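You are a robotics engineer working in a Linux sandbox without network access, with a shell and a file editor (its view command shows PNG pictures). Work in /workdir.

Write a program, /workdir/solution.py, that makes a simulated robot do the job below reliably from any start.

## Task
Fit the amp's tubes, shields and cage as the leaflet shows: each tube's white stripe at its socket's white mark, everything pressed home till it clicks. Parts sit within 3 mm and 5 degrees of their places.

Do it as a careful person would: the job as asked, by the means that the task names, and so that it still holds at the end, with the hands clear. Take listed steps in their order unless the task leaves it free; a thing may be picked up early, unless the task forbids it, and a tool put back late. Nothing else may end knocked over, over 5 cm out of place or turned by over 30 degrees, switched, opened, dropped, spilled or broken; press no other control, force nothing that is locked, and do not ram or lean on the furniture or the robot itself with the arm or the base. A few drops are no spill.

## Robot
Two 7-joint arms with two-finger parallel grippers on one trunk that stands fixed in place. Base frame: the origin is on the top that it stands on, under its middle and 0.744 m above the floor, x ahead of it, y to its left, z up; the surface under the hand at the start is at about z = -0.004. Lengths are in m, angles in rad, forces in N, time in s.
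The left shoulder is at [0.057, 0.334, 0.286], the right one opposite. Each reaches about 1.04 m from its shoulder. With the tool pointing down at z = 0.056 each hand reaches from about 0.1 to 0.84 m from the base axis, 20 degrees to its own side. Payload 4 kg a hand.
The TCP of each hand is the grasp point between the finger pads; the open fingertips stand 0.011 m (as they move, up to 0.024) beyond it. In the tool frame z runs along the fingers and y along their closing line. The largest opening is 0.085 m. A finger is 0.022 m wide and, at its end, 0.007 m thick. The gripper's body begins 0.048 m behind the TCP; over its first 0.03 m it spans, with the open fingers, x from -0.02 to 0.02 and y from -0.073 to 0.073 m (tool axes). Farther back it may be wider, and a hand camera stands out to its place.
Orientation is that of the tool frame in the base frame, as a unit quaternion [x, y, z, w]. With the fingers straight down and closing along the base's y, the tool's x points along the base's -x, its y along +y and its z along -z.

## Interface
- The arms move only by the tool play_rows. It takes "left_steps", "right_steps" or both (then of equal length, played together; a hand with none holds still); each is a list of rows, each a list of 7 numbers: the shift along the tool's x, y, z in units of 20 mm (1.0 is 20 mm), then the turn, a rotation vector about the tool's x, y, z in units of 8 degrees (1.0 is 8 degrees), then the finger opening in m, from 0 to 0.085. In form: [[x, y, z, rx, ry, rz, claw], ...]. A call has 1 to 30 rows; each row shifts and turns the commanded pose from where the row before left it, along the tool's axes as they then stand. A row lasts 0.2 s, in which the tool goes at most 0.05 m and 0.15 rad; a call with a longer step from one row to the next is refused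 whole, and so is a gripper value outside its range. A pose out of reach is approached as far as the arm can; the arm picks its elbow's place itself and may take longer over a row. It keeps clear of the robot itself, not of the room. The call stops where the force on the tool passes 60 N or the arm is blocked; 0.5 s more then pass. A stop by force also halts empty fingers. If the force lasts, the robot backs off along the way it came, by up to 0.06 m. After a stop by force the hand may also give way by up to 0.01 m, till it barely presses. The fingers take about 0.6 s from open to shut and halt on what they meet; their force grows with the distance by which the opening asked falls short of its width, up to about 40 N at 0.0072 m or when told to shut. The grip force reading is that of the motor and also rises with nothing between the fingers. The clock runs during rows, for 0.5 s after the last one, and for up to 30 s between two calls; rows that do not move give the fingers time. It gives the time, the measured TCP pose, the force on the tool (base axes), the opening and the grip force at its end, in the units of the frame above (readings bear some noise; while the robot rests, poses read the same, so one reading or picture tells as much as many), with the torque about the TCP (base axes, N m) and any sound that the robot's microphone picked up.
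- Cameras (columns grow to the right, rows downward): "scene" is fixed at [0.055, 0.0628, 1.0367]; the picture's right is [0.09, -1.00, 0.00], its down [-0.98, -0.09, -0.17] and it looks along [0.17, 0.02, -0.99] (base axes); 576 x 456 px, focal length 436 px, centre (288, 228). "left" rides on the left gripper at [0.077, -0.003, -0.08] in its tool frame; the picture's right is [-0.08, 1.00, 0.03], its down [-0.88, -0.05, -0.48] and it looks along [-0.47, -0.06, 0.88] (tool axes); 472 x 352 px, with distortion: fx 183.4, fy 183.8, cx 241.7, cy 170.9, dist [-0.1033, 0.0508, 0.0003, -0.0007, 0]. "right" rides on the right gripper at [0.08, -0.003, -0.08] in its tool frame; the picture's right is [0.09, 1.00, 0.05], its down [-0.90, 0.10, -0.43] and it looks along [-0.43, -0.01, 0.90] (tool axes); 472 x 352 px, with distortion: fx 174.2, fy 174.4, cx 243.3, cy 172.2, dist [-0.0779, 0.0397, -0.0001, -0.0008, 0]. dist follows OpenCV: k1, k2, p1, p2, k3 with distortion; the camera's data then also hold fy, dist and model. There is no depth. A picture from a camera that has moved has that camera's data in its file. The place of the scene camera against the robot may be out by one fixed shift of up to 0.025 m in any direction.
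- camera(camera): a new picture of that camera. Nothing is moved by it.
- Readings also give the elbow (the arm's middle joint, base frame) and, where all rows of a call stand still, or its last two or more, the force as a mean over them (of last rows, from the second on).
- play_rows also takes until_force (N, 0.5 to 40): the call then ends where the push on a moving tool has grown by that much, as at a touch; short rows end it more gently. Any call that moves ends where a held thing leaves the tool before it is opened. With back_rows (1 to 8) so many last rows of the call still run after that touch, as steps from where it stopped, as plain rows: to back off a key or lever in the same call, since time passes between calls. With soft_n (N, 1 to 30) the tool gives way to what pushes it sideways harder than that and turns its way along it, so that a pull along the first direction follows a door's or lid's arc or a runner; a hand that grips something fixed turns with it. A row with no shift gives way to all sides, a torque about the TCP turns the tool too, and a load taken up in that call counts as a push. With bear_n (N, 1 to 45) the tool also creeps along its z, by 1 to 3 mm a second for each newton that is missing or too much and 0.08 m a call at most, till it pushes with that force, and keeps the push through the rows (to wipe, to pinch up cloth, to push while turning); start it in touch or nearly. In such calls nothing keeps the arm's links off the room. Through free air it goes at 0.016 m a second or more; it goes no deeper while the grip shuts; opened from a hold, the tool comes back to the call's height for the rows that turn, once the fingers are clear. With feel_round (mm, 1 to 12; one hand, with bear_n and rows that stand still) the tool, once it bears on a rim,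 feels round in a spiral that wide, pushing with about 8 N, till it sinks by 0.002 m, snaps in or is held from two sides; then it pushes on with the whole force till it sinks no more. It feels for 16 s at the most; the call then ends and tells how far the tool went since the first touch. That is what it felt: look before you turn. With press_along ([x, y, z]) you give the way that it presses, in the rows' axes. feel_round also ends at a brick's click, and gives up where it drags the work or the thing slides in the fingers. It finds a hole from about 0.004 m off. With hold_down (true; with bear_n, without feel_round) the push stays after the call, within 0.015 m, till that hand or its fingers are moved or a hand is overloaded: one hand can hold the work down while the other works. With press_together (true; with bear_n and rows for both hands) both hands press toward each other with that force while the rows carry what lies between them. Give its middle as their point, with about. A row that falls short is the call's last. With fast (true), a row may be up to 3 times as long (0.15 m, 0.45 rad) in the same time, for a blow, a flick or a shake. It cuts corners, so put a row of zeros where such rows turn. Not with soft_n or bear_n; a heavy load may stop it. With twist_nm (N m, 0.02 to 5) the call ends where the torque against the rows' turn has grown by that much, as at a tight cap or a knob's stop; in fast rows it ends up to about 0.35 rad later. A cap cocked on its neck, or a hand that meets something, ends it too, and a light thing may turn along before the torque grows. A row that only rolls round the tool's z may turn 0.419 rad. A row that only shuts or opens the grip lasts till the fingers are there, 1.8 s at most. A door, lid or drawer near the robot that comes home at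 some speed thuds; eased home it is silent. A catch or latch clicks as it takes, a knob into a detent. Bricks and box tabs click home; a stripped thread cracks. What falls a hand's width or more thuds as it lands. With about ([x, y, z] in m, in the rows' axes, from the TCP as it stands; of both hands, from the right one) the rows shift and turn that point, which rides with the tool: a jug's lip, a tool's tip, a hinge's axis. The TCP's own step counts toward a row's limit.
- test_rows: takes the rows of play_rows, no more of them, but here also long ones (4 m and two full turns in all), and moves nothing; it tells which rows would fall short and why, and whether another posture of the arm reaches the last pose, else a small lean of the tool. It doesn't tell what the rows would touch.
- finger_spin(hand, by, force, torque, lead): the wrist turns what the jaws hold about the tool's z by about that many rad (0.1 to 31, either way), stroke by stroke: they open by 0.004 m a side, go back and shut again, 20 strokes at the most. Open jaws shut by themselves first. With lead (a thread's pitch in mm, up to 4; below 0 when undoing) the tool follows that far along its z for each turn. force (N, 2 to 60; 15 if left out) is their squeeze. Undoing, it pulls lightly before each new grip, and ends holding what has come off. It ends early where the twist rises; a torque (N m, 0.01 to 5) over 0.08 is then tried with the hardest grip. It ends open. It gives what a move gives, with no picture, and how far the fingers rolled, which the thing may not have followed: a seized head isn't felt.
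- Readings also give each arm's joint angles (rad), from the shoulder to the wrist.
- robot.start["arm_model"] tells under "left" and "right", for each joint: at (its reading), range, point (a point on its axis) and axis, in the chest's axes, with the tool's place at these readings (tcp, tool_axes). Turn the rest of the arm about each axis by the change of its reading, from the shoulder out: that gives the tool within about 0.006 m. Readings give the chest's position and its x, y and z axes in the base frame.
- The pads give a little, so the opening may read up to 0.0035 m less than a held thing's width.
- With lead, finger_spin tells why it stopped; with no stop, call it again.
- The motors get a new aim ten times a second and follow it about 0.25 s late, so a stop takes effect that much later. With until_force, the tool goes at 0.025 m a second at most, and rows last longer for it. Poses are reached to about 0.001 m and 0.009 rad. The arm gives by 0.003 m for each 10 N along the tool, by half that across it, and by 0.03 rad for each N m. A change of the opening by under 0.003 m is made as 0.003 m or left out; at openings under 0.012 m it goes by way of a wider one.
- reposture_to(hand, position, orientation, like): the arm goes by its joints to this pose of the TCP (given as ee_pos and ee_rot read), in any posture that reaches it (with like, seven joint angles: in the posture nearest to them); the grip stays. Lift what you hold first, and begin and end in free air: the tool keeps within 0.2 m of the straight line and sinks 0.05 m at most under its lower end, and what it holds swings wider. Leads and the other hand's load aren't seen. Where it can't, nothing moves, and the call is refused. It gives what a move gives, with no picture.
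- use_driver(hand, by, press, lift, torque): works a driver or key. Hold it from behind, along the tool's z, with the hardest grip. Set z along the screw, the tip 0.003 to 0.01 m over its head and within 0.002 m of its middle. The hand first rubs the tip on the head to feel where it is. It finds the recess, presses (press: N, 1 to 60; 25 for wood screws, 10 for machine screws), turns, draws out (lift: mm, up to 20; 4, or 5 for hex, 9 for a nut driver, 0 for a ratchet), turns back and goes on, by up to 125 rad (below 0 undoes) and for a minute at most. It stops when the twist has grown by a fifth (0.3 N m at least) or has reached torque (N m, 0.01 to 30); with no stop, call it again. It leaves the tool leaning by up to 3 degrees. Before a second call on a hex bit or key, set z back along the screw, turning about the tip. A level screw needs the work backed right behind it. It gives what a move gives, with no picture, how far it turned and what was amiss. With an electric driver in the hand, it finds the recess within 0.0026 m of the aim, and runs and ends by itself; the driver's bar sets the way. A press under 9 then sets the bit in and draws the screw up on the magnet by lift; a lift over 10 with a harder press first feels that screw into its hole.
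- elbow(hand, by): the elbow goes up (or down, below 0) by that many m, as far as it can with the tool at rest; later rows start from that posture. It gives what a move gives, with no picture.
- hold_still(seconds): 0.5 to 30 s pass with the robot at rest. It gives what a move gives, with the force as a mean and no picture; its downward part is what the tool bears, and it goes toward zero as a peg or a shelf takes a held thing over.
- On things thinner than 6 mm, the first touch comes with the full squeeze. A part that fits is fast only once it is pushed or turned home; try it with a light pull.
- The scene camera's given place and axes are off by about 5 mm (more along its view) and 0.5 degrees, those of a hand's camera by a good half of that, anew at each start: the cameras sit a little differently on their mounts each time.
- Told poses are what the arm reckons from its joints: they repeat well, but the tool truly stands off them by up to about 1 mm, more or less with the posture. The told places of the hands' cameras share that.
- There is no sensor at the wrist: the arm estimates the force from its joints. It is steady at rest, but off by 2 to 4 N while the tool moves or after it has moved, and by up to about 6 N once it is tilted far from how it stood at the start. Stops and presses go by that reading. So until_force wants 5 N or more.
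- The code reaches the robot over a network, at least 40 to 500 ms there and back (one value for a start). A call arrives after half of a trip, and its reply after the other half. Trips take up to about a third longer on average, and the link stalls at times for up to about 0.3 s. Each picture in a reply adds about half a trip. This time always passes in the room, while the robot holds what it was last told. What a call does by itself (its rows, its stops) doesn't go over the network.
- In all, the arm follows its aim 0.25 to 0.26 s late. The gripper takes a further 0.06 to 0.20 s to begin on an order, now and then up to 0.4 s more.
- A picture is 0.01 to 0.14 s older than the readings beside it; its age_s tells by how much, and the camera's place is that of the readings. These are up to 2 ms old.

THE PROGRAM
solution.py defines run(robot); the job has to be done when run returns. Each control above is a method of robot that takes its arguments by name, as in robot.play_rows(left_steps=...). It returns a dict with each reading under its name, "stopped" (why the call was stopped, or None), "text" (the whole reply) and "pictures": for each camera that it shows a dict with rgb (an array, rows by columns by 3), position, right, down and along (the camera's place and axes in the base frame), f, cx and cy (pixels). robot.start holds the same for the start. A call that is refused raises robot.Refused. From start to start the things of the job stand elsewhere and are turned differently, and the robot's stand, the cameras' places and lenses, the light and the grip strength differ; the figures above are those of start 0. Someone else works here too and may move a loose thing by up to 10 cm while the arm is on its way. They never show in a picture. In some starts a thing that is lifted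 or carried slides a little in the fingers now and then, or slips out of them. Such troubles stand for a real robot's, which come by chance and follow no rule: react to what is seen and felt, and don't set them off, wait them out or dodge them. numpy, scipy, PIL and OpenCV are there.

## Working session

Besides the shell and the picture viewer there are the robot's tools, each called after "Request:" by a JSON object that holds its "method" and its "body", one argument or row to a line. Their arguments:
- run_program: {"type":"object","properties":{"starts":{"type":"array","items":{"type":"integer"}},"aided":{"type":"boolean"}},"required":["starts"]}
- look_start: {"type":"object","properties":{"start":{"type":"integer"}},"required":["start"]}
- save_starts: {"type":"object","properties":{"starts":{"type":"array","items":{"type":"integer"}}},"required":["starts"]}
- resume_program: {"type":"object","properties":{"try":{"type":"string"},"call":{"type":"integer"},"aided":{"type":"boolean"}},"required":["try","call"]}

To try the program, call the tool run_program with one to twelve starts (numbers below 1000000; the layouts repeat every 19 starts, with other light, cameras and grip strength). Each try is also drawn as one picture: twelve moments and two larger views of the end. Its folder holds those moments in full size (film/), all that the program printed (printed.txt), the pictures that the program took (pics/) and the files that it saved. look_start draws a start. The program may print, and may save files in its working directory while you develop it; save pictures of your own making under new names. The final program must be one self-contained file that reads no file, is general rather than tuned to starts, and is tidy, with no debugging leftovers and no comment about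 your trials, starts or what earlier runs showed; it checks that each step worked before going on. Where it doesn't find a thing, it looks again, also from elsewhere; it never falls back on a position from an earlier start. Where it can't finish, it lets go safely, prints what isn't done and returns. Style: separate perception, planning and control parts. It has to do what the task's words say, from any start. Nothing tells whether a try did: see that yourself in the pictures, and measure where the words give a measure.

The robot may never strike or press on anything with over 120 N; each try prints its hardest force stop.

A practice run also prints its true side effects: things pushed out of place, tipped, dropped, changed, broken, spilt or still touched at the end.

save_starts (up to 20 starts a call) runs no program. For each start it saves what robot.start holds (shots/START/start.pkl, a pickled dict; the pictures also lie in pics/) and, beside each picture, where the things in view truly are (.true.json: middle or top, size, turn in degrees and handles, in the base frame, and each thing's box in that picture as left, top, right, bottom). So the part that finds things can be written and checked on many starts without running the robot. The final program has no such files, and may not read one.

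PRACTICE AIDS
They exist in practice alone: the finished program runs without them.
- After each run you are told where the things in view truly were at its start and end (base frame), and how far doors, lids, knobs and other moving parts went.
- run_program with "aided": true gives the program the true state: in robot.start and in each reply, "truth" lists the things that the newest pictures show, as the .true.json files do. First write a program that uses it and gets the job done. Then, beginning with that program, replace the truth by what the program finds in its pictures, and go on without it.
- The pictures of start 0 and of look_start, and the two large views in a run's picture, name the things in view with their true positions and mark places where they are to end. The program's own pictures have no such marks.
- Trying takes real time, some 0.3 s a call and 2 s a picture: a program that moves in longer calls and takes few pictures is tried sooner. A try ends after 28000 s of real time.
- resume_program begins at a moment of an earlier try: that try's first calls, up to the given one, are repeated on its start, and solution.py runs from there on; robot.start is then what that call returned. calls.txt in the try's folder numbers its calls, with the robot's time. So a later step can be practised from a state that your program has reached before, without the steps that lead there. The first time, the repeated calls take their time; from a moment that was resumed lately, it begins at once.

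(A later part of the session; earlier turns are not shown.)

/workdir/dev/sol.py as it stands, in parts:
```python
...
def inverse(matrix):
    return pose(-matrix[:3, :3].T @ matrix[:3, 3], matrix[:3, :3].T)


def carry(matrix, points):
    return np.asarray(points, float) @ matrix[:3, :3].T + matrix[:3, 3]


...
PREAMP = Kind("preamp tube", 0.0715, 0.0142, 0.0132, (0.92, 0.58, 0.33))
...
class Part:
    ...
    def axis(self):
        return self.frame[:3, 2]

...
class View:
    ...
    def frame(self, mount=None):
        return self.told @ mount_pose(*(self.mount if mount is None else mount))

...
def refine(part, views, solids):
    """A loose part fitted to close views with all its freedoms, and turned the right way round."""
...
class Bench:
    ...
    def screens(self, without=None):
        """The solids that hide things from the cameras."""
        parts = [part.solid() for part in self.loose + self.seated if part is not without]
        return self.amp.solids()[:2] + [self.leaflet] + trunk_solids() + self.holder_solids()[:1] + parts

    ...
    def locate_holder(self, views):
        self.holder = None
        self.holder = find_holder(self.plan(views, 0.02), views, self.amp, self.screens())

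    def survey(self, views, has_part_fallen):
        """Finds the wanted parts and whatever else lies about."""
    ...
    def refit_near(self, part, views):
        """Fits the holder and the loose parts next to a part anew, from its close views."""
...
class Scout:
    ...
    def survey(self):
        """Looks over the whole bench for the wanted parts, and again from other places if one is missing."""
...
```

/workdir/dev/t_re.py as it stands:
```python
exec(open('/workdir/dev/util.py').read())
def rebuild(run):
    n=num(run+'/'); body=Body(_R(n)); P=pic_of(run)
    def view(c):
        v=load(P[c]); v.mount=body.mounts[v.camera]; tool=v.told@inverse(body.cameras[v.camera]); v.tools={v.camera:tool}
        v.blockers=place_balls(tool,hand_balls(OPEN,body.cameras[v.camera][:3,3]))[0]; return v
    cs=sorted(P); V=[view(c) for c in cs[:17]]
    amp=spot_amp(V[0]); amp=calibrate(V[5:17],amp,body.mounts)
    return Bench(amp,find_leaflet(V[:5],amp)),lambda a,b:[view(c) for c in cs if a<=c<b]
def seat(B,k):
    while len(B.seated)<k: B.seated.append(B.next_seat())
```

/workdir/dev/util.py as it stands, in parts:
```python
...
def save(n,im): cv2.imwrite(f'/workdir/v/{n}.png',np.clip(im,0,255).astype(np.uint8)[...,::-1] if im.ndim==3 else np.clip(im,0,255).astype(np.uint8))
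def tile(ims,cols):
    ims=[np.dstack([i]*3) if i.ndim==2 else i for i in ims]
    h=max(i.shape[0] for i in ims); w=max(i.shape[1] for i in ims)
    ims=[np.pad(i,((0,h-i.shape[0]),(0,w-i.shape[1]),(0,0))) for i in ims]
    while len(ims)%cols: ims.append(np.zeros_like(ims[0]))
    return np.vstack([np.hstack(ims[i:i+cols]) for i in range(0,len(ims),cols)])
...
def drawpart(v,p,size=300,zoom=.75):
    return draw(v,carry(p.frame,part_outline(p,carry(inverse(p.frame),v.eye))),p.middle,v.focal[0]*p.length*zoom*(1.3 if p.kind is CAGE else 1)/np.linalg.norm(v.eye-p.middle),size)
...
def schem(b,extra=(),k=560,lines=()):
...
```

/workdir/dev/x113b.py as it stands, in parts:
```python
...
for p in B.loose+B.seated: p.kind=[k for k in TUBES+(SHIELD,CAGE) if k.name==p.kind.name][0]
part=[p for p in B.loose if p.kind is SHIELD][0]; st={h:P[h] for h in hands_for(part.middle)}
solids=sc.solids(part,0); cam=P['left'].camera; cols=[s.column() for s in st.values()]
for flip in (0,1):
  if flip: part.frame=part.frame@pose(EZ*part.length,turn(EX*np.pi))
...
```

```bash
cd /workdir; cat src/e_parts.py src/b_kit.py
```

```text
# ======================================================================================
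# Perception: the parts
# ======================================================================================

GLIMPSED, FOUND, SURE = 0.11, 0.16, 0.3
PLAIN_BASE = (-45, -20, 20, 45), (0.0155, 0.027, 0.03)
HOLDER_GLOW = np.array([1.15, 0.88, 0.58])


def ramp(value, zero, one):
    return np.clip((value - zero) / (one - zero), 0, 1)


def hues(tone, floor=0.02):
    """Red over green and green over blue, as logarithms."""
    logs = np.log(tone + floor)
    return logs[..., 0] - logs[..., 1], logs[..., 1] - logs[..., 2]


def greyness(tone):
    return ramp(np.hypot(*hues(tone, 0.4)), 0.28, 0.14)


def colour_match(kind, tone):
    """From 0 to 1: how well colours suit a tube's base, a shield or the cage."""
    level, (red, yellow) = tone.mean(-1), hues(tone)
    if kind is PREAMP:
        return (ramp(red, 0.15, 0.32) * ramp(red, 0.95, 0.7) * ramp(yellow, 0, 0.15)
                * ramp(level, 2.0, 1.5) * ramp(level, 0.25, 0.45))
    if kind is RECTIFIER:
        return ramp(red, 0.55, 0.8) * ramp(tone[..., 0], 0.3, 0.5)
    if kind is SHIELD:
        return greyness(tone) * ramp(level, 0.25, 0.45)
    return greyness(tone) * (ramp(level, 0.85, 0.5) if kind is POWER else ramp(level, 0.7, 0.4))


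def part_outline(part, eye):
    kind, scale = part.kind, part.scale
    if kind is CAGE:
        return box_outline(eye, *part.corners)
    if kind is SHIELD:
        return drum_outline(eye, 0, part.length, part.radius)
    from_above = unit(eye)[2] > 0.5
    return scale * np.vstack([
        drum_outline(eye / scale, 0.002, PINS - 0.002, 0.0037, rims=(False, False))[:2 * (unit(eye)[2] < 0.3)],
        drum_outline(eye / scale, PINS, BASE_TOP, kind.radius, lids=(True, False)),
        drum_outline(eye / scale, BASE_TOP + 0.003, kind.length - 0.012, kind.top_radius,
                     rims=(False, from_above), lids=(False, False)),
        dome_outline(eye / scale, kind.length - 0.01, kind.length + 0.0005, kind.top_radius)[:99 * part.is_standing]])


def fit_part(part, freedoms, views, solids=(), rounds=(1.0, 0.25)):
    frame, support = fit_outline(partial(part_outline, part), part.frame, freedoms, views, solids, rounds)
    return replace(part, frame=frame, score=support)


def near_side(part, view, radius, angles, heights):
    """Points on a cylinder round the part's axis, at angles from the side that faces the camera."""
    eye = carry(inverse(part.frame), view.eye)
    places = grid(np.arctan2(eye[1], eye[0]) + np.radians(angles), heights)
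    return part.point(radius * heading(places[:, 0]) + places[:, 1:] * EZ)


def sheen(shield, view, solids):
    """How much the light changes round a shield; flat things show none. None if it isn't seen."""
    points = near_side(shield, view, SHIELD.radius, range(-40, 41, 10), np.linspace(0.012, 0.065, 6)).reshape(9, 6, 3)
    seen = view.sees(points, solids).all(0)
    if seen.sum() < 3:
        return None
    light = np.median(sample(view.tone, view.project(points[:, seen])).mean(-1), axis=1)
    return ramp(np.median(np.abs(np.diff(np.log(light + 0.1)))), 0.005, 0.09)


def lettering(tube, view, solids):
    """How much a tube's label stands out from its base. None if it isn't seen."""
    label = view.colours(near_side(tube, view, tube.kind.radius, range(-50, 51, 10), (0.02, 0.022)), solids)
    plain = view.colours(near_side(tube, view, tube.kind.radius, *PLAIN_BASE), solids)
    if len(label) <= 8 or len(plain) <= 4:
        return None
    return ramp(np.percentile(label[:, 2], 70) / np.median(plain[:, 2]), 0.9, 1.5)


def likeness(part, views, solids=()):
    """From 0 to 1: how well the colours seen at the part's place suit it."""
    kind, body, dimness, marks = part.kind, [[0.0]], [[1.0]], []
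    light = HOLDER_GLOW if kind is POWER and part.is_standing else 1
    for view in views:
        if kind is CAGE:
            points = part.point(grid([0], np.linspace(-0.05, 0.05, 7), np.linspace(0.005, 0.1, 7)))
        elif abs(unit(view.eye - part.middle) @ part.axis) > 0.94:
            continue
        elif kind is SHIELD:
            points = near_side(part, view, kind.radius, (-62, 62), np.linspace(0.01, 0.067, 6))
            around = view.colours(near_side(part, view, 0.034, (-90, 90), np.linspace(-0.02, 0.1, 8)), solids)
            if len(around):
                dimness.append(ramp(view.colours(points, solids).mean(-1) / np.median(around), 1.6, 1.15) ** 2)
        else:
            points = near_side(part, view, kind.radius, *PLAIN_BASE)
            inner = near_side(part, view, 0.004, (-50, 0, 50), np.linspace(0.045, kind.length - 0.008, 5))
            tone = view.colours(inner, solids)
            dimness.append(greyness(tone) * ramp(tone.mean(-1), 1.15, 0.8) ** part.is_lying)
        body.append(colour_match(kind, view.colours(points, solids) / light))
        if part.is_lying and kind is not CAGE:
            marks.append((lettering if kind.is_tube else sheen)(part, view, solids))
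    marked = np.median([mark for mark in marks if mark is not None] or [0.4 if marks else 1.0])
    return float(np.concatenate(body).mean() * np.concatenate(dimness).mean() * marked)


def top_evidence(part, views, solids=()):
    """Above zero if a part's top is where its frame has it, below if at its other end.

    A tube's glass holds two pale discs. A shield has a small dark hole in its lid and a wide one at its foot.
    The cage's plain cross bar lies nearer to its top.
    """
    def pale_discs(trial, view, _):
        ridges = 0.0
        for height in (LOWER_DISC, trial.kind.length - UPPER_DISC_FROM_TOP):
            rim = near_side(trial, view, trial.kind.top_radius - 0.002, range(-50, 51, 10),
                            height + np.linspace(-0.004, 0.004, 17))
            if view.sees(rim, solids).all():
                red = np.log(view.colours(rim)[:, 0] + 0.15).reshape(-1, 17)
                ridges += ramp(np.median(red[:, 4:-4] - np.maximum(red[:, :-8], red[:, 8:]), axis=0).max(), 0, 0.12)
        return ridges

    def lid_contrast(trial, view, eye):
        middles = grid(np.arange(-5, 6) * 0.001, np.arange(-2, 3) * 0.001, [SHIELD.length]) @ axes_from(EZ, eye).T
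        rings = trial.point([middles[:, None] + radius * heading(angles_to(360, 15))
                             for radius in (0.0045, 0.009, 0.013, 0.0175)])
        if unit(eye - EZ * trial.length)[2] > 0.25 and view.sees(rings[1], solids).all():
            light = np.log(sample(view.tone, view.project(rings)).mean(-1) + 0.08)
            hole, mouth = np.percentile(light[1::2] - light[::2], 35, axis=-1).max(-1)
            return hole - 0.4 * max(mouth, 0)

    def bar_plainness(trial, view, eye):
        bar = trial.point(grid([np.sign(eye[0]) * CAGE.radius], np.linspace(-0.05, 0.05, 100),
                               CAGE_BAR + np.linspace(-0.0012, 0.0012, 5)))
        if abs(unit(eye - EZ * trial.length / 2)[0]) > 0.45 and view.sees(bar, solids).all():
            along = np.log(view.colours(bar).reshape(100, -1).mean(1))
            return np.log(0.04 / (np.std(along - ndimage.gaussian_filter1d(along, 5)) + 0.005))

    def evidence(trial):
        cue = {SHIELD: lid_contrast, CAGE: bar_plainness}.get(part.kind, pale_discs)
        found = [cue(trial, view, carry(inverse(trial.frame), view.eye)) for view in views]
        return np.mean([value for value in found if value is not None] or [0.0])

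    DEBUG["ends"] = evidence(part), evidence(part.flipped())  # DEV
    return evidence(part) - evidence(part.flipped())


def resting(kind, amp, place, axes):
    """A part with the given axes that rests with its anchor over a place."""
    part = Part(kind, amp.scale, pose(axes=axes))
    return part.moved(pose(np.append(place[:2], amp.floor(place) + part.half_height) - part.point(EZ * kind.anchor)))


def lying_poses(kind, amp, place):
    sides = (EZ,) if kind is not CAGE else (EZ, None)
    return [resting(kind, amp, place, axes_from(axis, np.cross(axis, EZ) if side is None else side))
            for axis in heading(angles_to(360 if kind.is_tube else 180, 20)) for side in sides]


def staggered(parts, first):
    """Each part at three places along its axis."""
    return [part.moved(pose(way * part.axis)) for way in first + 0.005 * np.arange(3) for part in parts]


def standing_poses(kind, amp, place):
    return [resting(kind, amp, place, turn(EZ * angle))
            for angle in angles_to(180 if kind is CAGE else 1, 20)]


def nearest_views(views, point, solids, count):
    solids = [solid for solid in solids if solid.distance(point) > 0]
    seeing = [view for view in views if view.sees(point[None], solids)[0]]
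    return sorted(seeing, key=lambda view: np.linalg.norm(view.eye - point) / view.focal[0])[:count]


def judged_fit(part, freedoms, views, solids, rounds):
    """A part fitted to the edges, and scored by edges and colours."""
    part = fit_part(part, freedoms, views, solids, rounds)
    return replace(part, score=part.score * np.sqrt(likeness(part, views, solids)))


def best_of(parts, count):
    return sorted(parts, key=lambda part: -part.score)[:count]


def all_freedoms(part, way, angle):
    turns = part.frame[:3, :3 if part.kind is CAGE else 2].T
    return [slide(way * axis) for axis in np.eye(3)] + [pivot(part.point(EZ * part.kind.anchor), angle * axis)
                                                        for axis in turns]


def best_fit(guesses, views, solids, way):
    """The guess that fits best, once each has settled on the bench."""
    def settle(part, share):
        freedoms = on_bench(part.point(EZ * part.kind.anchor), way, 0.2)
        if part.is_lying and part.kind.is_tube:
            freedoms[:2] = slide(0.0025 * part.axis), slide(way * np.cross(part.axis, EZ))
        return judged_fit(part, freedoms[:2 + (part.is_lying or part.kind is CAGE)], views, solids, (share,))

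    if guesses[0].kind.is_tube and max(likeness(part, views, solids) for part in guesses[::3]) < 0.05:
        return replace(guesses[0], score=0.0)
    return settle(*best_of((settle(part, 1.0) for part in guesses), 1), 0.4)


def leaning_fit(part, views, solids):
    """A poorly fitted part, or a clearly better fit in which it leans on something or lies some way off."""
    def settle(trial, rounds):
        return judged_fit(trial, all_freedoms(trial, 0.5 * part.radius, 0.15), views, solids, rounds)

    def tilted(twist, angle):
        trial = part.moved(expm(pivot(anchor, twist)) @ expm(pivot(anchor, EZ * angle)))
        return trial.moved(pose(EZ * (trial.half_height - part.half_height + part.middle - trial.middle)))

    if part.score > SURE:
        return part
    anchor = part.point(EZ * part.kind.anchor)
    if part.kind is CAGE:
        guesses = [tilted(tilt * heading(azimuth), angle) for tilt, azimuth, angle in
                   grid((0.1, 0.3, 0.5), angles_to(360, 45), (0, np.pi / 2))]
    else:
        guesses = [tilted(tilt * turn(EZ * angle) @ axes_from(EZ, part.axis)[:, 1], angle)
                   for tilt, angle in grid(np.linspace(-0.75, 0.75, 7), (0, 0.3, -0.3))]
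    rough = best_of((settle(guess, (1.0,)) for guess in guesses), 6)
    best, = best_of((settle(trial, (1.0, 0.4, 0.15)) for trial in rough), 1)
    DEBUG["leaning"] = best  # DEV
    return best if best.score > max(part.score + 0.08, 0.24) else part


def refine(part, views, solids):
    """A loose part fitted to close views with all its freedoms, and turned the right way round."""
    def settle(trial):
        return judged_fit(trial, all_freedoms(trial, 0.002, 0.05)[:3 if is_upright else 6], views, solids, (1.0, 0.25))

    kind, anchor, is_upright = part.kind, part.point(EZ * part.kind.anchor), abs(part.axis[2]) > 0.99
    guesses = [part]
    if kind is CAGE or not is_upright:
        angles = angles_to(360, 20) if kind.is_tube else angles_to(180, 15)
        guesses = [part.moved(expm(pivot(anchor, EZ * angle))) for angle in angles]
        guesses = staggered(guesses, -0.005) if kind.is_tube else guesses
    part = settle(best_fit(guesses, views, solids, 0.006 if kind.is_tube else 0.012))
    if kind.is_tube and is_upright:
        return part
    part = leaning_fit(part, views, solids)
    return part if top_evidence(part, views, solids) >= 0 else settle(part.flipped())
# ======================================================================================
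# The kit. Sizes are nominal; one common scale is measured on the amp.
# ======================================================================================

# The amp's frame lies on the bench under its row of sockets: x to its back, y to its left.
# The sockets' marks face its front.
SOCKET_Y = np.array([0.108, 0.045, -0.035, -0.095])
SOCKET_TOP, SOCKET_RADIUS, PIN_CIRCLE = 0.0754, 0.0155, 0.0088
CHASSIS = np.array([(-0.05, -0.15, 0.009), (0.12, 0.15, 0.062)])
TRANSFORMERS = np.array([(0.045, -0.125, 0.062), (0.115, 0.125, 0.13)])
CONTROLS = np.array([(-0.066, -0.135, 0.018), (-0.05, 0.05, 0.052)])
PLATE = np.array([(-0.023, -0.119, 0.062), (0.023, -0.011, 0.066)])

HOLDER = np.array([(-0.119, -0.0245, 0.003), (0.119, 0.0245, 0.022)])
HOLDER_PAD = np.array([(-0.12, -0.03, 0.0), (0.12, 0.03, 0.003)])
HOLDER_HOLES = grid((-0.09, -0.03, 0.03, 0.09), [0], [0.01])
PAGE_WIDTH, PAGE_HEIGHT, PAGE_LEAN = 0.412, 0.3, np.radians(30)

PINS, LABEL, BASE_TOP = 0.012, (0.0185, 0.0235), 0.033
STRIPE_WIDTH, FACET = 0.0048, np.radians(18)
FLATS = np.arange(FACET / 2, 2 * np.pi, FACET)
LOWER_DISC, UPPER_DISC_FROM_TOP = 0.0405, 0.015
CAGE_BAR = 0.0585


@dataclass
class Amp:
    frame: np.ndarray
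    scale: float

    @property
    def bench(self):
        return self.frame[2, 3]

    def point(self, local):
        return carry(self.frame, self.scale * np.asarray(local, float))

    def socket(self, index):
        return self.point([0, SOCKET_Y[index], SOCKET_TOP])

    def is_under(self, places):
        local = carry(inverse(self.frame), places)[..., :2] / self.scale
        return ((local > CHASSIS[0, :2]) & (local < CHASSIS[1, :2])).all(-1)

    def floor(self, place):
        """The height of what a thing rests on at a place: the chassis or the bench."""
        return self.bench + self.is_under(place) * self.scale * CHASSIS[1, 2]

    def nudged(self, change):
        """Shifted by x, y, z, turned about the vertical and scaled."""
        return Amp(pose(change[:3]) @ self.frame @ spin(change[3]), self.scale + change[4])

    def solids(self):
        boxes = CHASSIS * [(1, 1, 0), (1, 1, 1)], TRANSFORMERS, CONTROLS
        return [block(self.frame, *self.scale * box) for box in boxes]


@dataclass(frozen=True)
class Kind:
    """A sort of part. Its frame lies at its foot, with z toward its top; seated, it has the amp's axes.

    If it goes down to within `lead_in` of its seat without a push, it has found its way in.
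    """
    name: str
    length: float
    radius: float
    top_radius: float
    base_tone: tuple = ()
    half_width: float = 0.0
    lead_in: float = 0.0045

    @property
    def is_tube(self):
        return bool(self.base_tone)

    @property
    def anchor(self):
        """The height of its most telling spot."""
        return (PINS + BASE_TOP) / 2 if self.is_tube else self.length / 2


PREAMP = Kind("preamp tube", 0.0715, 0.0142, 0.0132, (0.92, 0.58, 0.33))
POWER = Kind("power tube", 0.0895, 0.0155, 0.0145, (0.3, 0.3, 0.3))
RECTIFIER = Kind("rectifier", 0.0965, 0.016, 0.0151, (1.1, 0.32, 0.3))
SHIELD = Kind("shield", 0.077, 0.0185, 0.0185, lead_in=0.0055)
CAGE = Kind("cage", 0.106, 0.0265, 0.0265, half_width=0.058, lead_in=0.0036)
TUBES = (PREAMP, POWER, RECTIFIER)

# The leaflet's steps: each part and where its foot sits in the amp's frame.
STEPS = [(kind, (0, y, SOCKET_TOP - PINS)) for kind, y in zip((PREAMP, PREAMP, POWER, RECTIFIER), SOCKET_Y)]
STEPS += [(SHIELD, (0, y, CHASSIS[1, 2])) for y in SOCKET_Y[:2]]
STEPS += [(CAGE, (0, SOCKET_Y[2:].mean(), CHASSIS[1, 2]))]


@dataclass(eq=False)
class Part:
    kind: Kind
    scale: float
    frame: np.ndarray
    score: float = 0.0

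    @property
    def length(self):
        return self.kind.length * self.scale

    @property
    def radius(self):
        return self.kind.radius * self.scale

    @property
    def axis(self):
        return self.frame[:3, 2]

    @property
    def is_standing(self):
        return self.axis[2] > 0.9

    @property
    def is_lying(self):
        return bool(abs(self.axis[2]) < 0.7)

    @property
    def middle(self):
        return carry(self.frame, EZ * self.length / 2)

    @property
    def corners(self):
        side = max(self.radius, self.kind.half_width * self.scale)
        return np.array([(-self.radius, -side, 0), (self.radius, side, self.length)])

    @property
    def half_height(self):
        if self.kind is CAGE:
            return np.abs(self.frame[2, :3]) @ self.solid().half
        return np.hypot(*self.axis[:2]) * self.radius + abs(self.axis[2]) * self.length / 2

    def point(self, local):
        return carry(self.frame, self.scale * np.asarray(local, float))

    def moved(self, matrix):
        return replace(self, frame=matrix @ self.frame)

    def flipped(self):
        """Turned end for end about its anchor."""
        return replace(self, frame=self.frame @ pose(EZ * 2 * self.scale * self.kind.anchor, turn(EX * np.pi)))

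    def spun(self, angle):
        return replace(self, frame=self.frame @ spin(angle))

    def solid(self):
        return block(self.frame, *self.corners, self.kind is not CAGE)
```

```bash
cd /workdir; cat runs/047_start117/printed.txt | head -50; ls runs/047_start117; cat dev/t_pick.py; cat dev/rep.py; cat dev/seq.py; cat dev/pics.py
```

```text
Setback: the stripe of the preamp tube is not seen.
Setback: the preamp tube does not go onto its seat.
Setback: the preamp tube does not go onto its seat.
Setback: the preamp tube does not go into the holder.
Setback: the preamp tube does not go into the holder.
Setback: the preamp tube does not go into the holder.
Setback: the preamp tube is not where it was expected.
Setback: there is no room to grasp the preamp tube.
Setback: there is no room to grasp the preamp tube.
Setback: there is no room to grasp the preamp tube.
Setback: there is no room to grasp the preamp tube.
Setback: there is no room to grasp the preamp tube.
Setback: there is no room to grasp the preamp tube.
Setback: there is no room to grasp the preamp tube.
Setback: there is no room to grasp the preamp tube.
Setback: there is no room to grasp the preamp tube.
Setback: there is no room to grasp the preamp tube.
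Setback: there is no room to grasp the preamp tube.
Setback: there is no room to grasp the preamp tube.
Setback: there is no room to grasp the preamp tube.
Setback: there is no room to grasp the preamp tube.
Setback: there is no room to grasp the preamp tube.
Setback: there is no room to grasp the preamp tube.
Setback: there is no room to grasp the preamp tube.
Not fitted: preamp tube, power tube, rectifier, shield, shield, cage
calls.txt
film
film.png
pics
printed.txt
solution.py
exec(open('/workdir/dev/t_show.py').read().split('def one')[0])
def desc(sh,bench):
    c=sh.part.middle if sh.part else bench.holder[:3,3]; m=sh.motions[-1]; d=carry(m,c)-c+rotvec(m[:3,:3])
    return d,f"{sh.means if sh.part else 'H'}:{sh.grasp.hand[0]} {sh.grasp.cost:.1f} {d[0]*1e3:.0f},{d[1]*1e3:.0f},{np.degrees(d[2]):.0f}"
def one(n):
    j=mk(n); body=j.body; s=f'{n} '; hs=np.zeros(3); sc=j.scout; P={h:parked(j,h) for h in HANDS}
    st=lambda part:{h:P[h] for h in hands_for(part.middle)}
    for kind in WANT:
      for it in range(4):
        opts=[]
        for part in [p for p in sc.bench.loose if p.kind is kind]:
            g=plan_grasp(grasps_of(part),st(part),sc.solids(part, 0))
            opts.append((g.cost if g else 99,part,g))
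        if not opts: break
        c,part,g=min(opts,key=lambda o:o[0]); 
        if c>1.5 or it: s+=f' {kind.name[:3]} '+(f'{c:.1f}{g.hand[0]}' if g else f'NONE')
        if c>2.5:
            t=time.time(); sh=plan_shove(part,sc.bench,st(part),hs)
            if sh:
                d,txt=desc(sh,sc.bench); s+=f" [{txt} {time.time()-t:.0f}s]"
                if sh.part: part.frame=sh.motions[-1]@part.frame
                else: sc.bench=sc.bench.with_holder_moved(sh.motions[-1]); hs+=d
                continue
            s+=f' [FAIL {time.time()-t:.0f}s]'
        sc.bench.loose.remove(part)
        break
    return s
if __name__=='__main__':
  with Pool(2) as PP:
    for s in PP.imap(one,list(map(int,sys.argv[1:])) or NUMS): print(s,flush=True)
def rep(f,*pairs):
    p='/workdir/src/'+f+'.py'; s=open(p).read()
    for a,b in zip(pairs[::2],pairs[1::2]):
        assert s.count(a)==1,(f,s.count(a),a); s=s.replace(a,b)
    open(p,'w').write(s)
def between(f,a,b,new):
    p='/workdir/src/'+f+'.py'; s=open(p).read(); i=s.index(a); j=s.index(b,i+1) if b else len(s)
    open(p,'w').write(s[:i]+new+s[j:])
import sys,itertools
L=[l.split() for l in open(f'/workdir/runs/{sys.argv[1]}/calls.txt')]
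a,b=(int(sys.argv[2]),int(sys.argv[3])) if len(sys.argv)>2 else (0,10**9)
L=[l for l in L if a<=int(l[0])<=b]
s=''
for l in L:
    if int(l[0])%20==0: s+=f' [{l[0]}:{float(l[1]):.0f}]'
    s+={'reposture_to':'r','camera':'C','play_rows':'p'}[l[3]]
print(s)
import sys
exec(open('/workdir/dev/util.py').read())
w=int(sys.argv[1]); ims=[]
for spec in sys.argv[2:]:
    run,a,b=spec.split(':'); P=pic_of(run)
    ims+=[label(cv2.resize(cv2.imread(f)[:,:,::-1],(w,w*352//472),interpolation=cv2.INTER_AREA)*1.4,f'{run[-2:]} c{c} {f[-9]}') for c,f in P.items() if int(a)<=c<=int(b)]
save('a',tile(ims,1900//w)); print(len(ims))
```

```bash
cd /workdir; python3 dev/seq.py 047_start117 200 620; python3 dev/pics.py 310 047_start117:400:545
```

```text
 [200:508]prprprrCrrCrCrrCrrCr [220:577]CrrrCprrCpppppprrrrr [240:637]rCrrCCrCCppppppprprr [260:680]CpCpCpCrCpCpCrCpCrCp [280:712]rpprrrrrCpCpCrCpCrCp [300:746]CrCpCrCrrrrCrrrrCCpp [320:808]CppCpprrprrrrCrCrCrp [340:863]rrrCpCpCpCpCpCpCpCpC [360:889]rCrrrrrCrrCCppCppCpp [380:948]rprrrrrCrrrCCppppprr [400:1005]prrrCrrrCCppppprrprr [420:1057]rCrrrCCppppprrrprrpp [440:1110]pprrCrCrrCrCprprCrCr [460:1173]rCrrCrrCrCrCrCrrCrrC [480:1213]rCrCrrCrCrrCrCrrCrCr [500:1261]rCrrrCrrrCrrCrCrCrrC [520:1308]rCrCrrrCrrCrrCrCprrp [540:1396]rCrCrrCrCrrCrCrCrCrr [560:1427]CrrCrCrCrrCrCrrCrCrC [580:1463]rrrCrCrCrCrCrrCrCrCr [600:1540]rrCrrCrrrCrrrCprrprC [620:1592]r
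43
```

View /workdir/v/a.png

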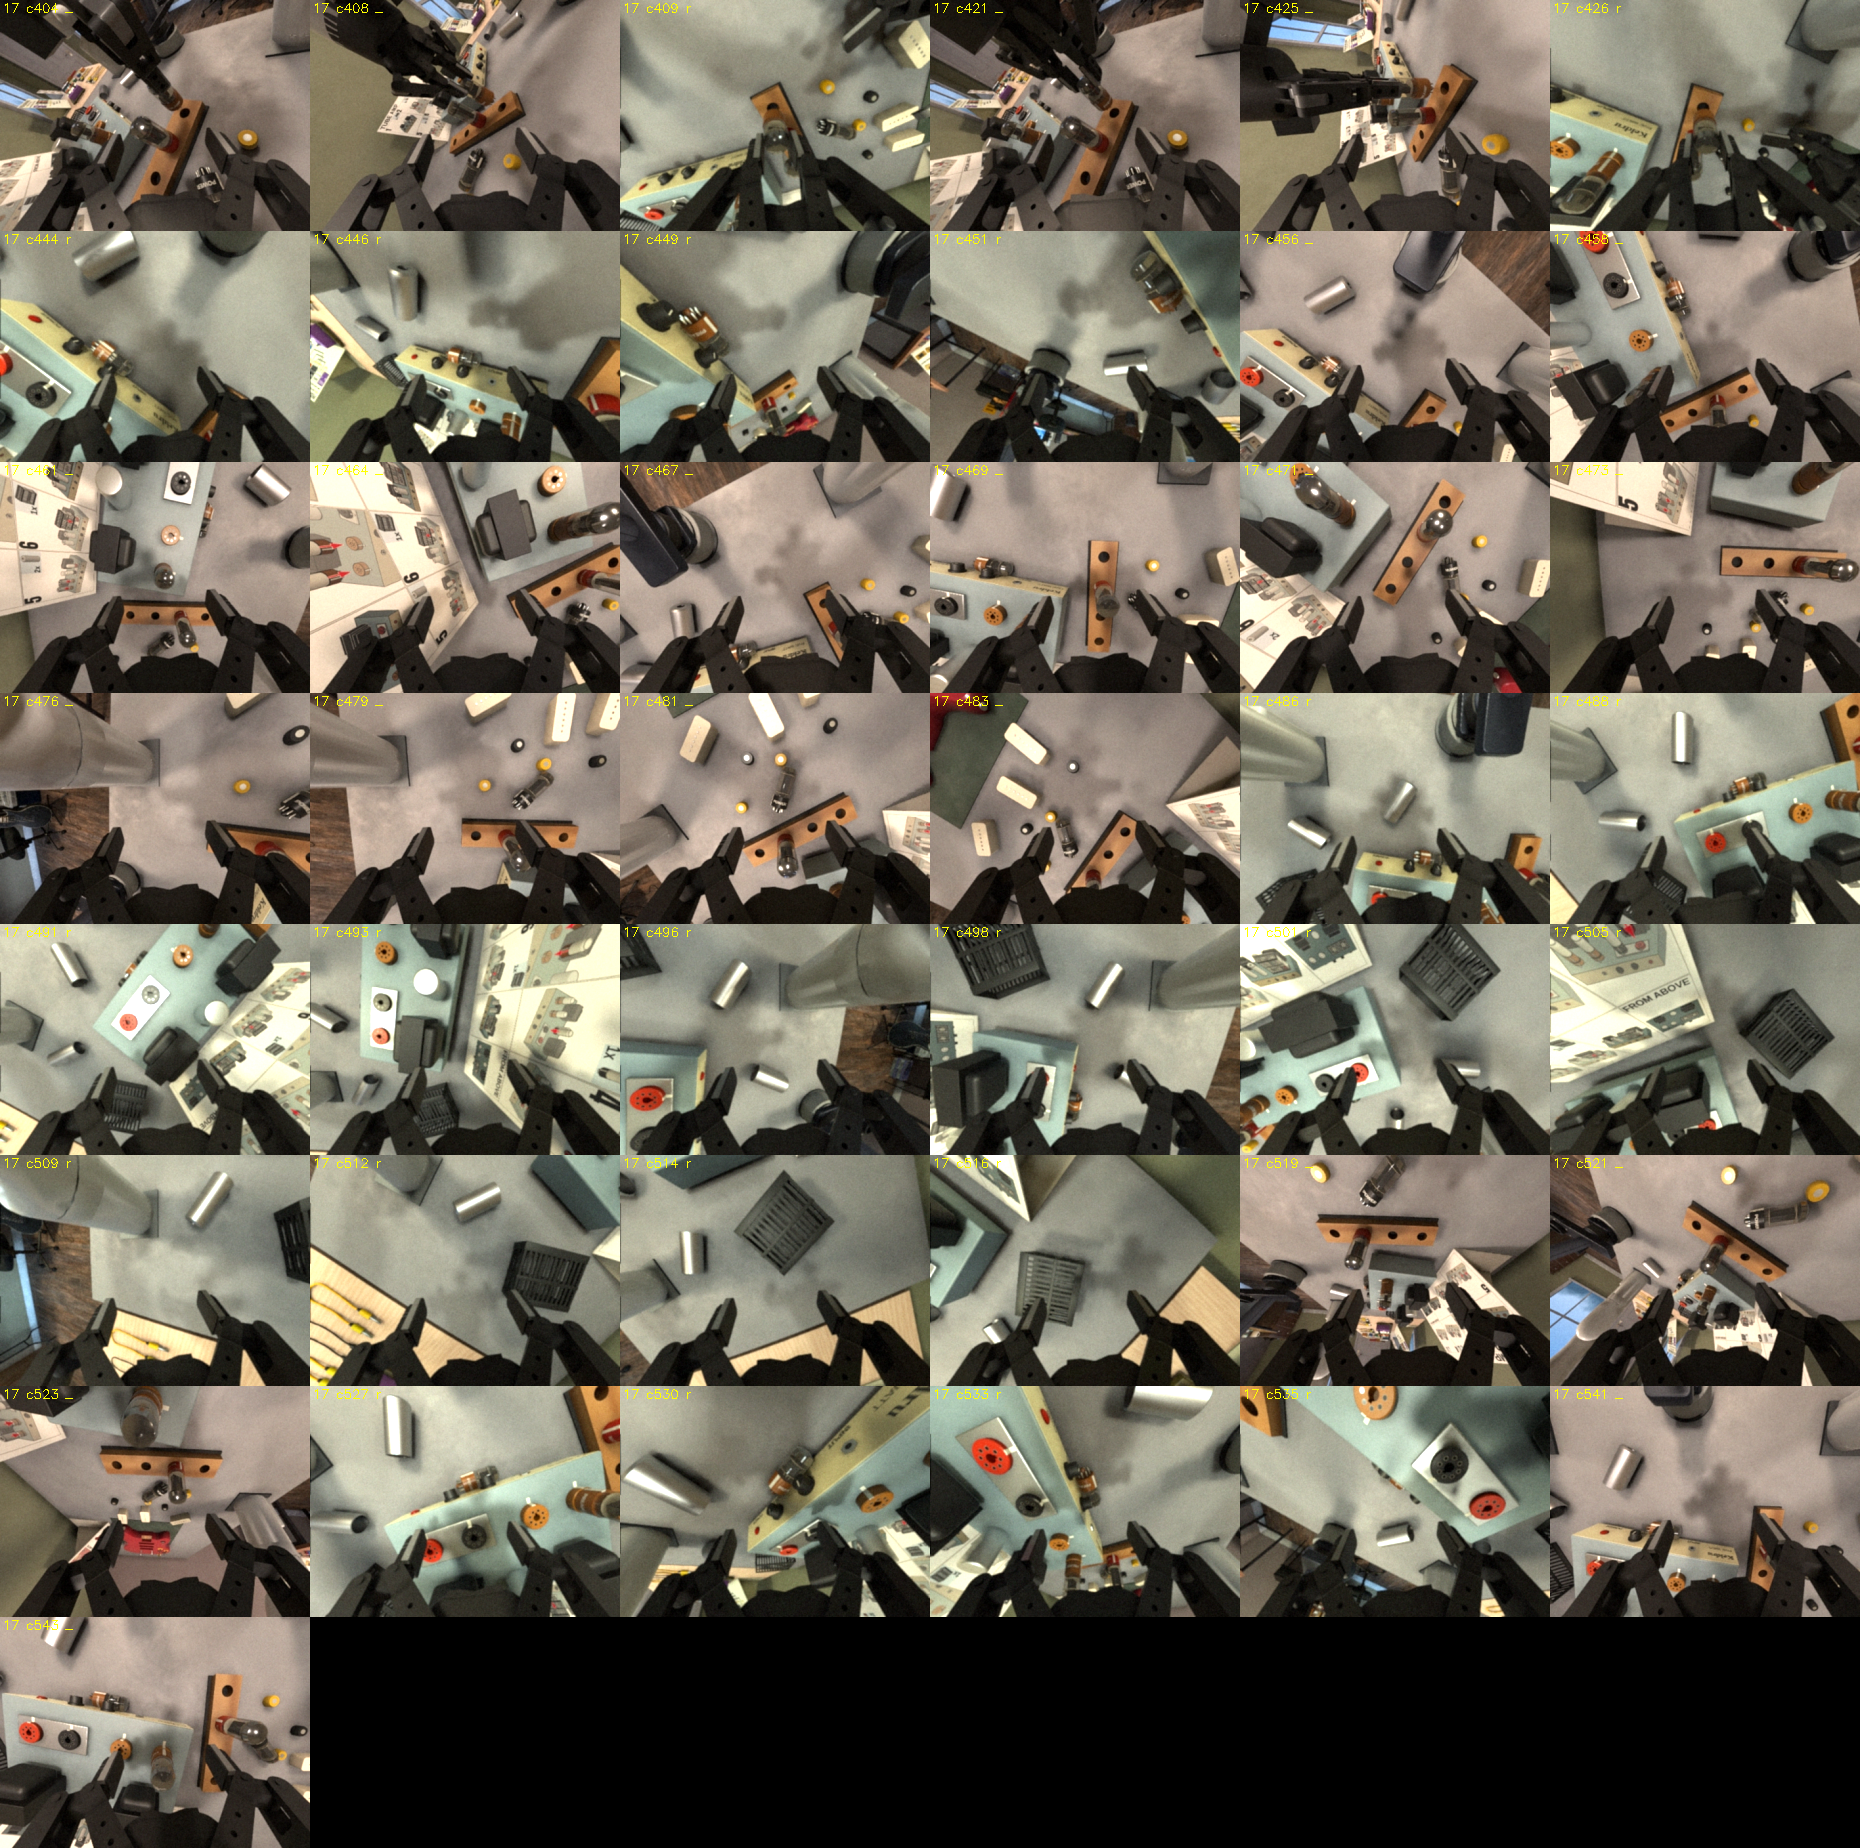

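```bash
cd /workdir; cat dev/t_show.py | head -30; cat > dev/x117b.py <<'E'
exec(open('/workdir/dev/t_re.py').read())
B,V=rebuild('047_start117'); seat(B,1)
v=V(456,525); B.locate_holder(v); B.survey(v,True)
print([(p.kind.name,round(p.score,2),p.middle) for p in B.loose])
p=[p for p in B.loose if p.kind is PREAMP][0]; f=refine(p,V(525,537),B.screens(p)); p.frame=f.frame; B.refit_near(p,V(525,537))
print(f.score,f.middle,f.axis,B.amp.scale, f.radius,f.length, 'local',carry(inverse(B.amp.frame),f.middle)/B.amp.scale, f.axis@B.amp.frame[:3,:3])
for c in B.clutter: print(c.frame[:3,3],c.half,c.is_round)
pickle.dump(B,open('/workdir/dev/bench_117.pkl','wb'))
ims=[drawpart(x,f,400,1.2) for x in V(444,452)+V(525,537)]
save('b',tile(ims+[schem(B)],4))
E
python3 dev/x117b.py; sed -e 's/113/117/g; s/p.kind is SHIELD\]/p.kind is PREAMP]/; s/for flip in (0,1)/for flip in (0,)/' dev/x113b.py > dev/x117c.py; python3 dev/x117c.py
```

```text
exec(open('/workdir/dev/util.py').read())
import time
from multiprocessing import Pool
np.set_printoptions(precision=2)
def mk(n):
    j=Job(_R(n)); b=pickle.load(open(f'/workdir/dev/bench_{n}.pkl','rb')); b.mistaken=[]; j.scout.bench=b; return j
def parked(j,hand):
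    place = np.array([0.38, 0.4 if hand == "left" else -0.4, 0.36]); m=j.body.mover(hand,j.scout.solids())
    return replace(j.body.stance(hand),posture=reachable(m,[pose(place,DOWN)])[0])
def one(n):
    j=mk(n); B=j.scout.bench; amp=B.amp; P={h:parked(j,h) for h in HANDS}; out=[]
    for kind in (PREAMP,RECTIFIER,CAGE):
        p=Part(kind,amp.scale,pose()); g=next(top_grasps(p,[0])); held=p.moved(inverse(g.tool))
        if kind is CAGE: B.seated=[Part(k,amp.scale,pose(amp.point(pl),amp.frame[:3,:3])) for k,pl in STEPS[:-1]]; B.loose=[]
        for h in HANDS:
            H=replace(P[h],width=g.width,load=part_balls(held)); t=time.time()
            sh=next(plan_showings(held,H,P[other(h)],j.scout.solids(),amp.bench),None)
            if not sh: out.append(f'{n} {kind.name} {h} NONE'); continue
            (tool,q),(vt,vq)=sh
            out.append(' '.join(map(str,(n,kind.name[:3],h[0],held.moved(tool).frame[:3,3],tool[:3,2],vt[:3,2],'%.3f %.3f %.1fs'%(H.arm.leverage(q)[0],P[other(h)].arm.leverage(vq)[0],time.time()-t)))))
    return '\n'.join(out)
if __name__=='__main__':
  with Pool(2) as P:
    for s in P.imap(one,map(int,sys.argv[1:])): print(s)
[('rectifier', np.float64(0.35), array([0.3233, 0.1771, 0.0578])), ('cage', np.float64(0.43), array([ 0.4018, -0.381 ,  0.0235])), ('preamp tube', np.float64(0.39), array([ 0.28  , -0.055 ,  0.0121])), ('power tube', np.float64(0.43), array([0.3727, 0.2736, 0.0116])), ('shield', np.float64(0.42), array([ 0.2156, -0.3268,  0.0148])), ('shield', np.float64(0.31), array([ 0.1469, -0.1294,  0.0148]))]
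0.30128119877331083 [ 0.2799 -0.0554  0.0113] [0.1863 0.9819 0.0332] 1.0821086329753251 0.015365942588249618 0.07737076725773574 local [-0.0647 -0.0049  0.0152] [0.0034 0.9994 0.0332]
[-0.0257  0.2659  0.0108] [0.0121 0.0312 0.016 ] False
[0.2756 0.4396 0.0108] [0.0461 0.0228 0.016 ] False
[0.277  0.286  0.0033] [0.013  0.013  0.0085] True
[0.34   0.364  0.0033] [0.013  0.013  0.0085] True
[0.396  0.33   0.0033] [0.013  0.013  0.0085] True
[0.413  0.413  0.0108] [0.022 0.05  0.016] False
[0.5089 0.4369 0.0108] [0.0521 0.0271 0.016 ] False
[0.5125 0.3365 0.0033] [0.013  0.013  0.0085] True
[0.524  0.528  0.0033] [0.013  0.013  0.0085] True
axis [0.19 0.98 0.03] grasp None clear 0
holds 0 []
left []
right []
hold None
0
None None 0.10129880905151367
```

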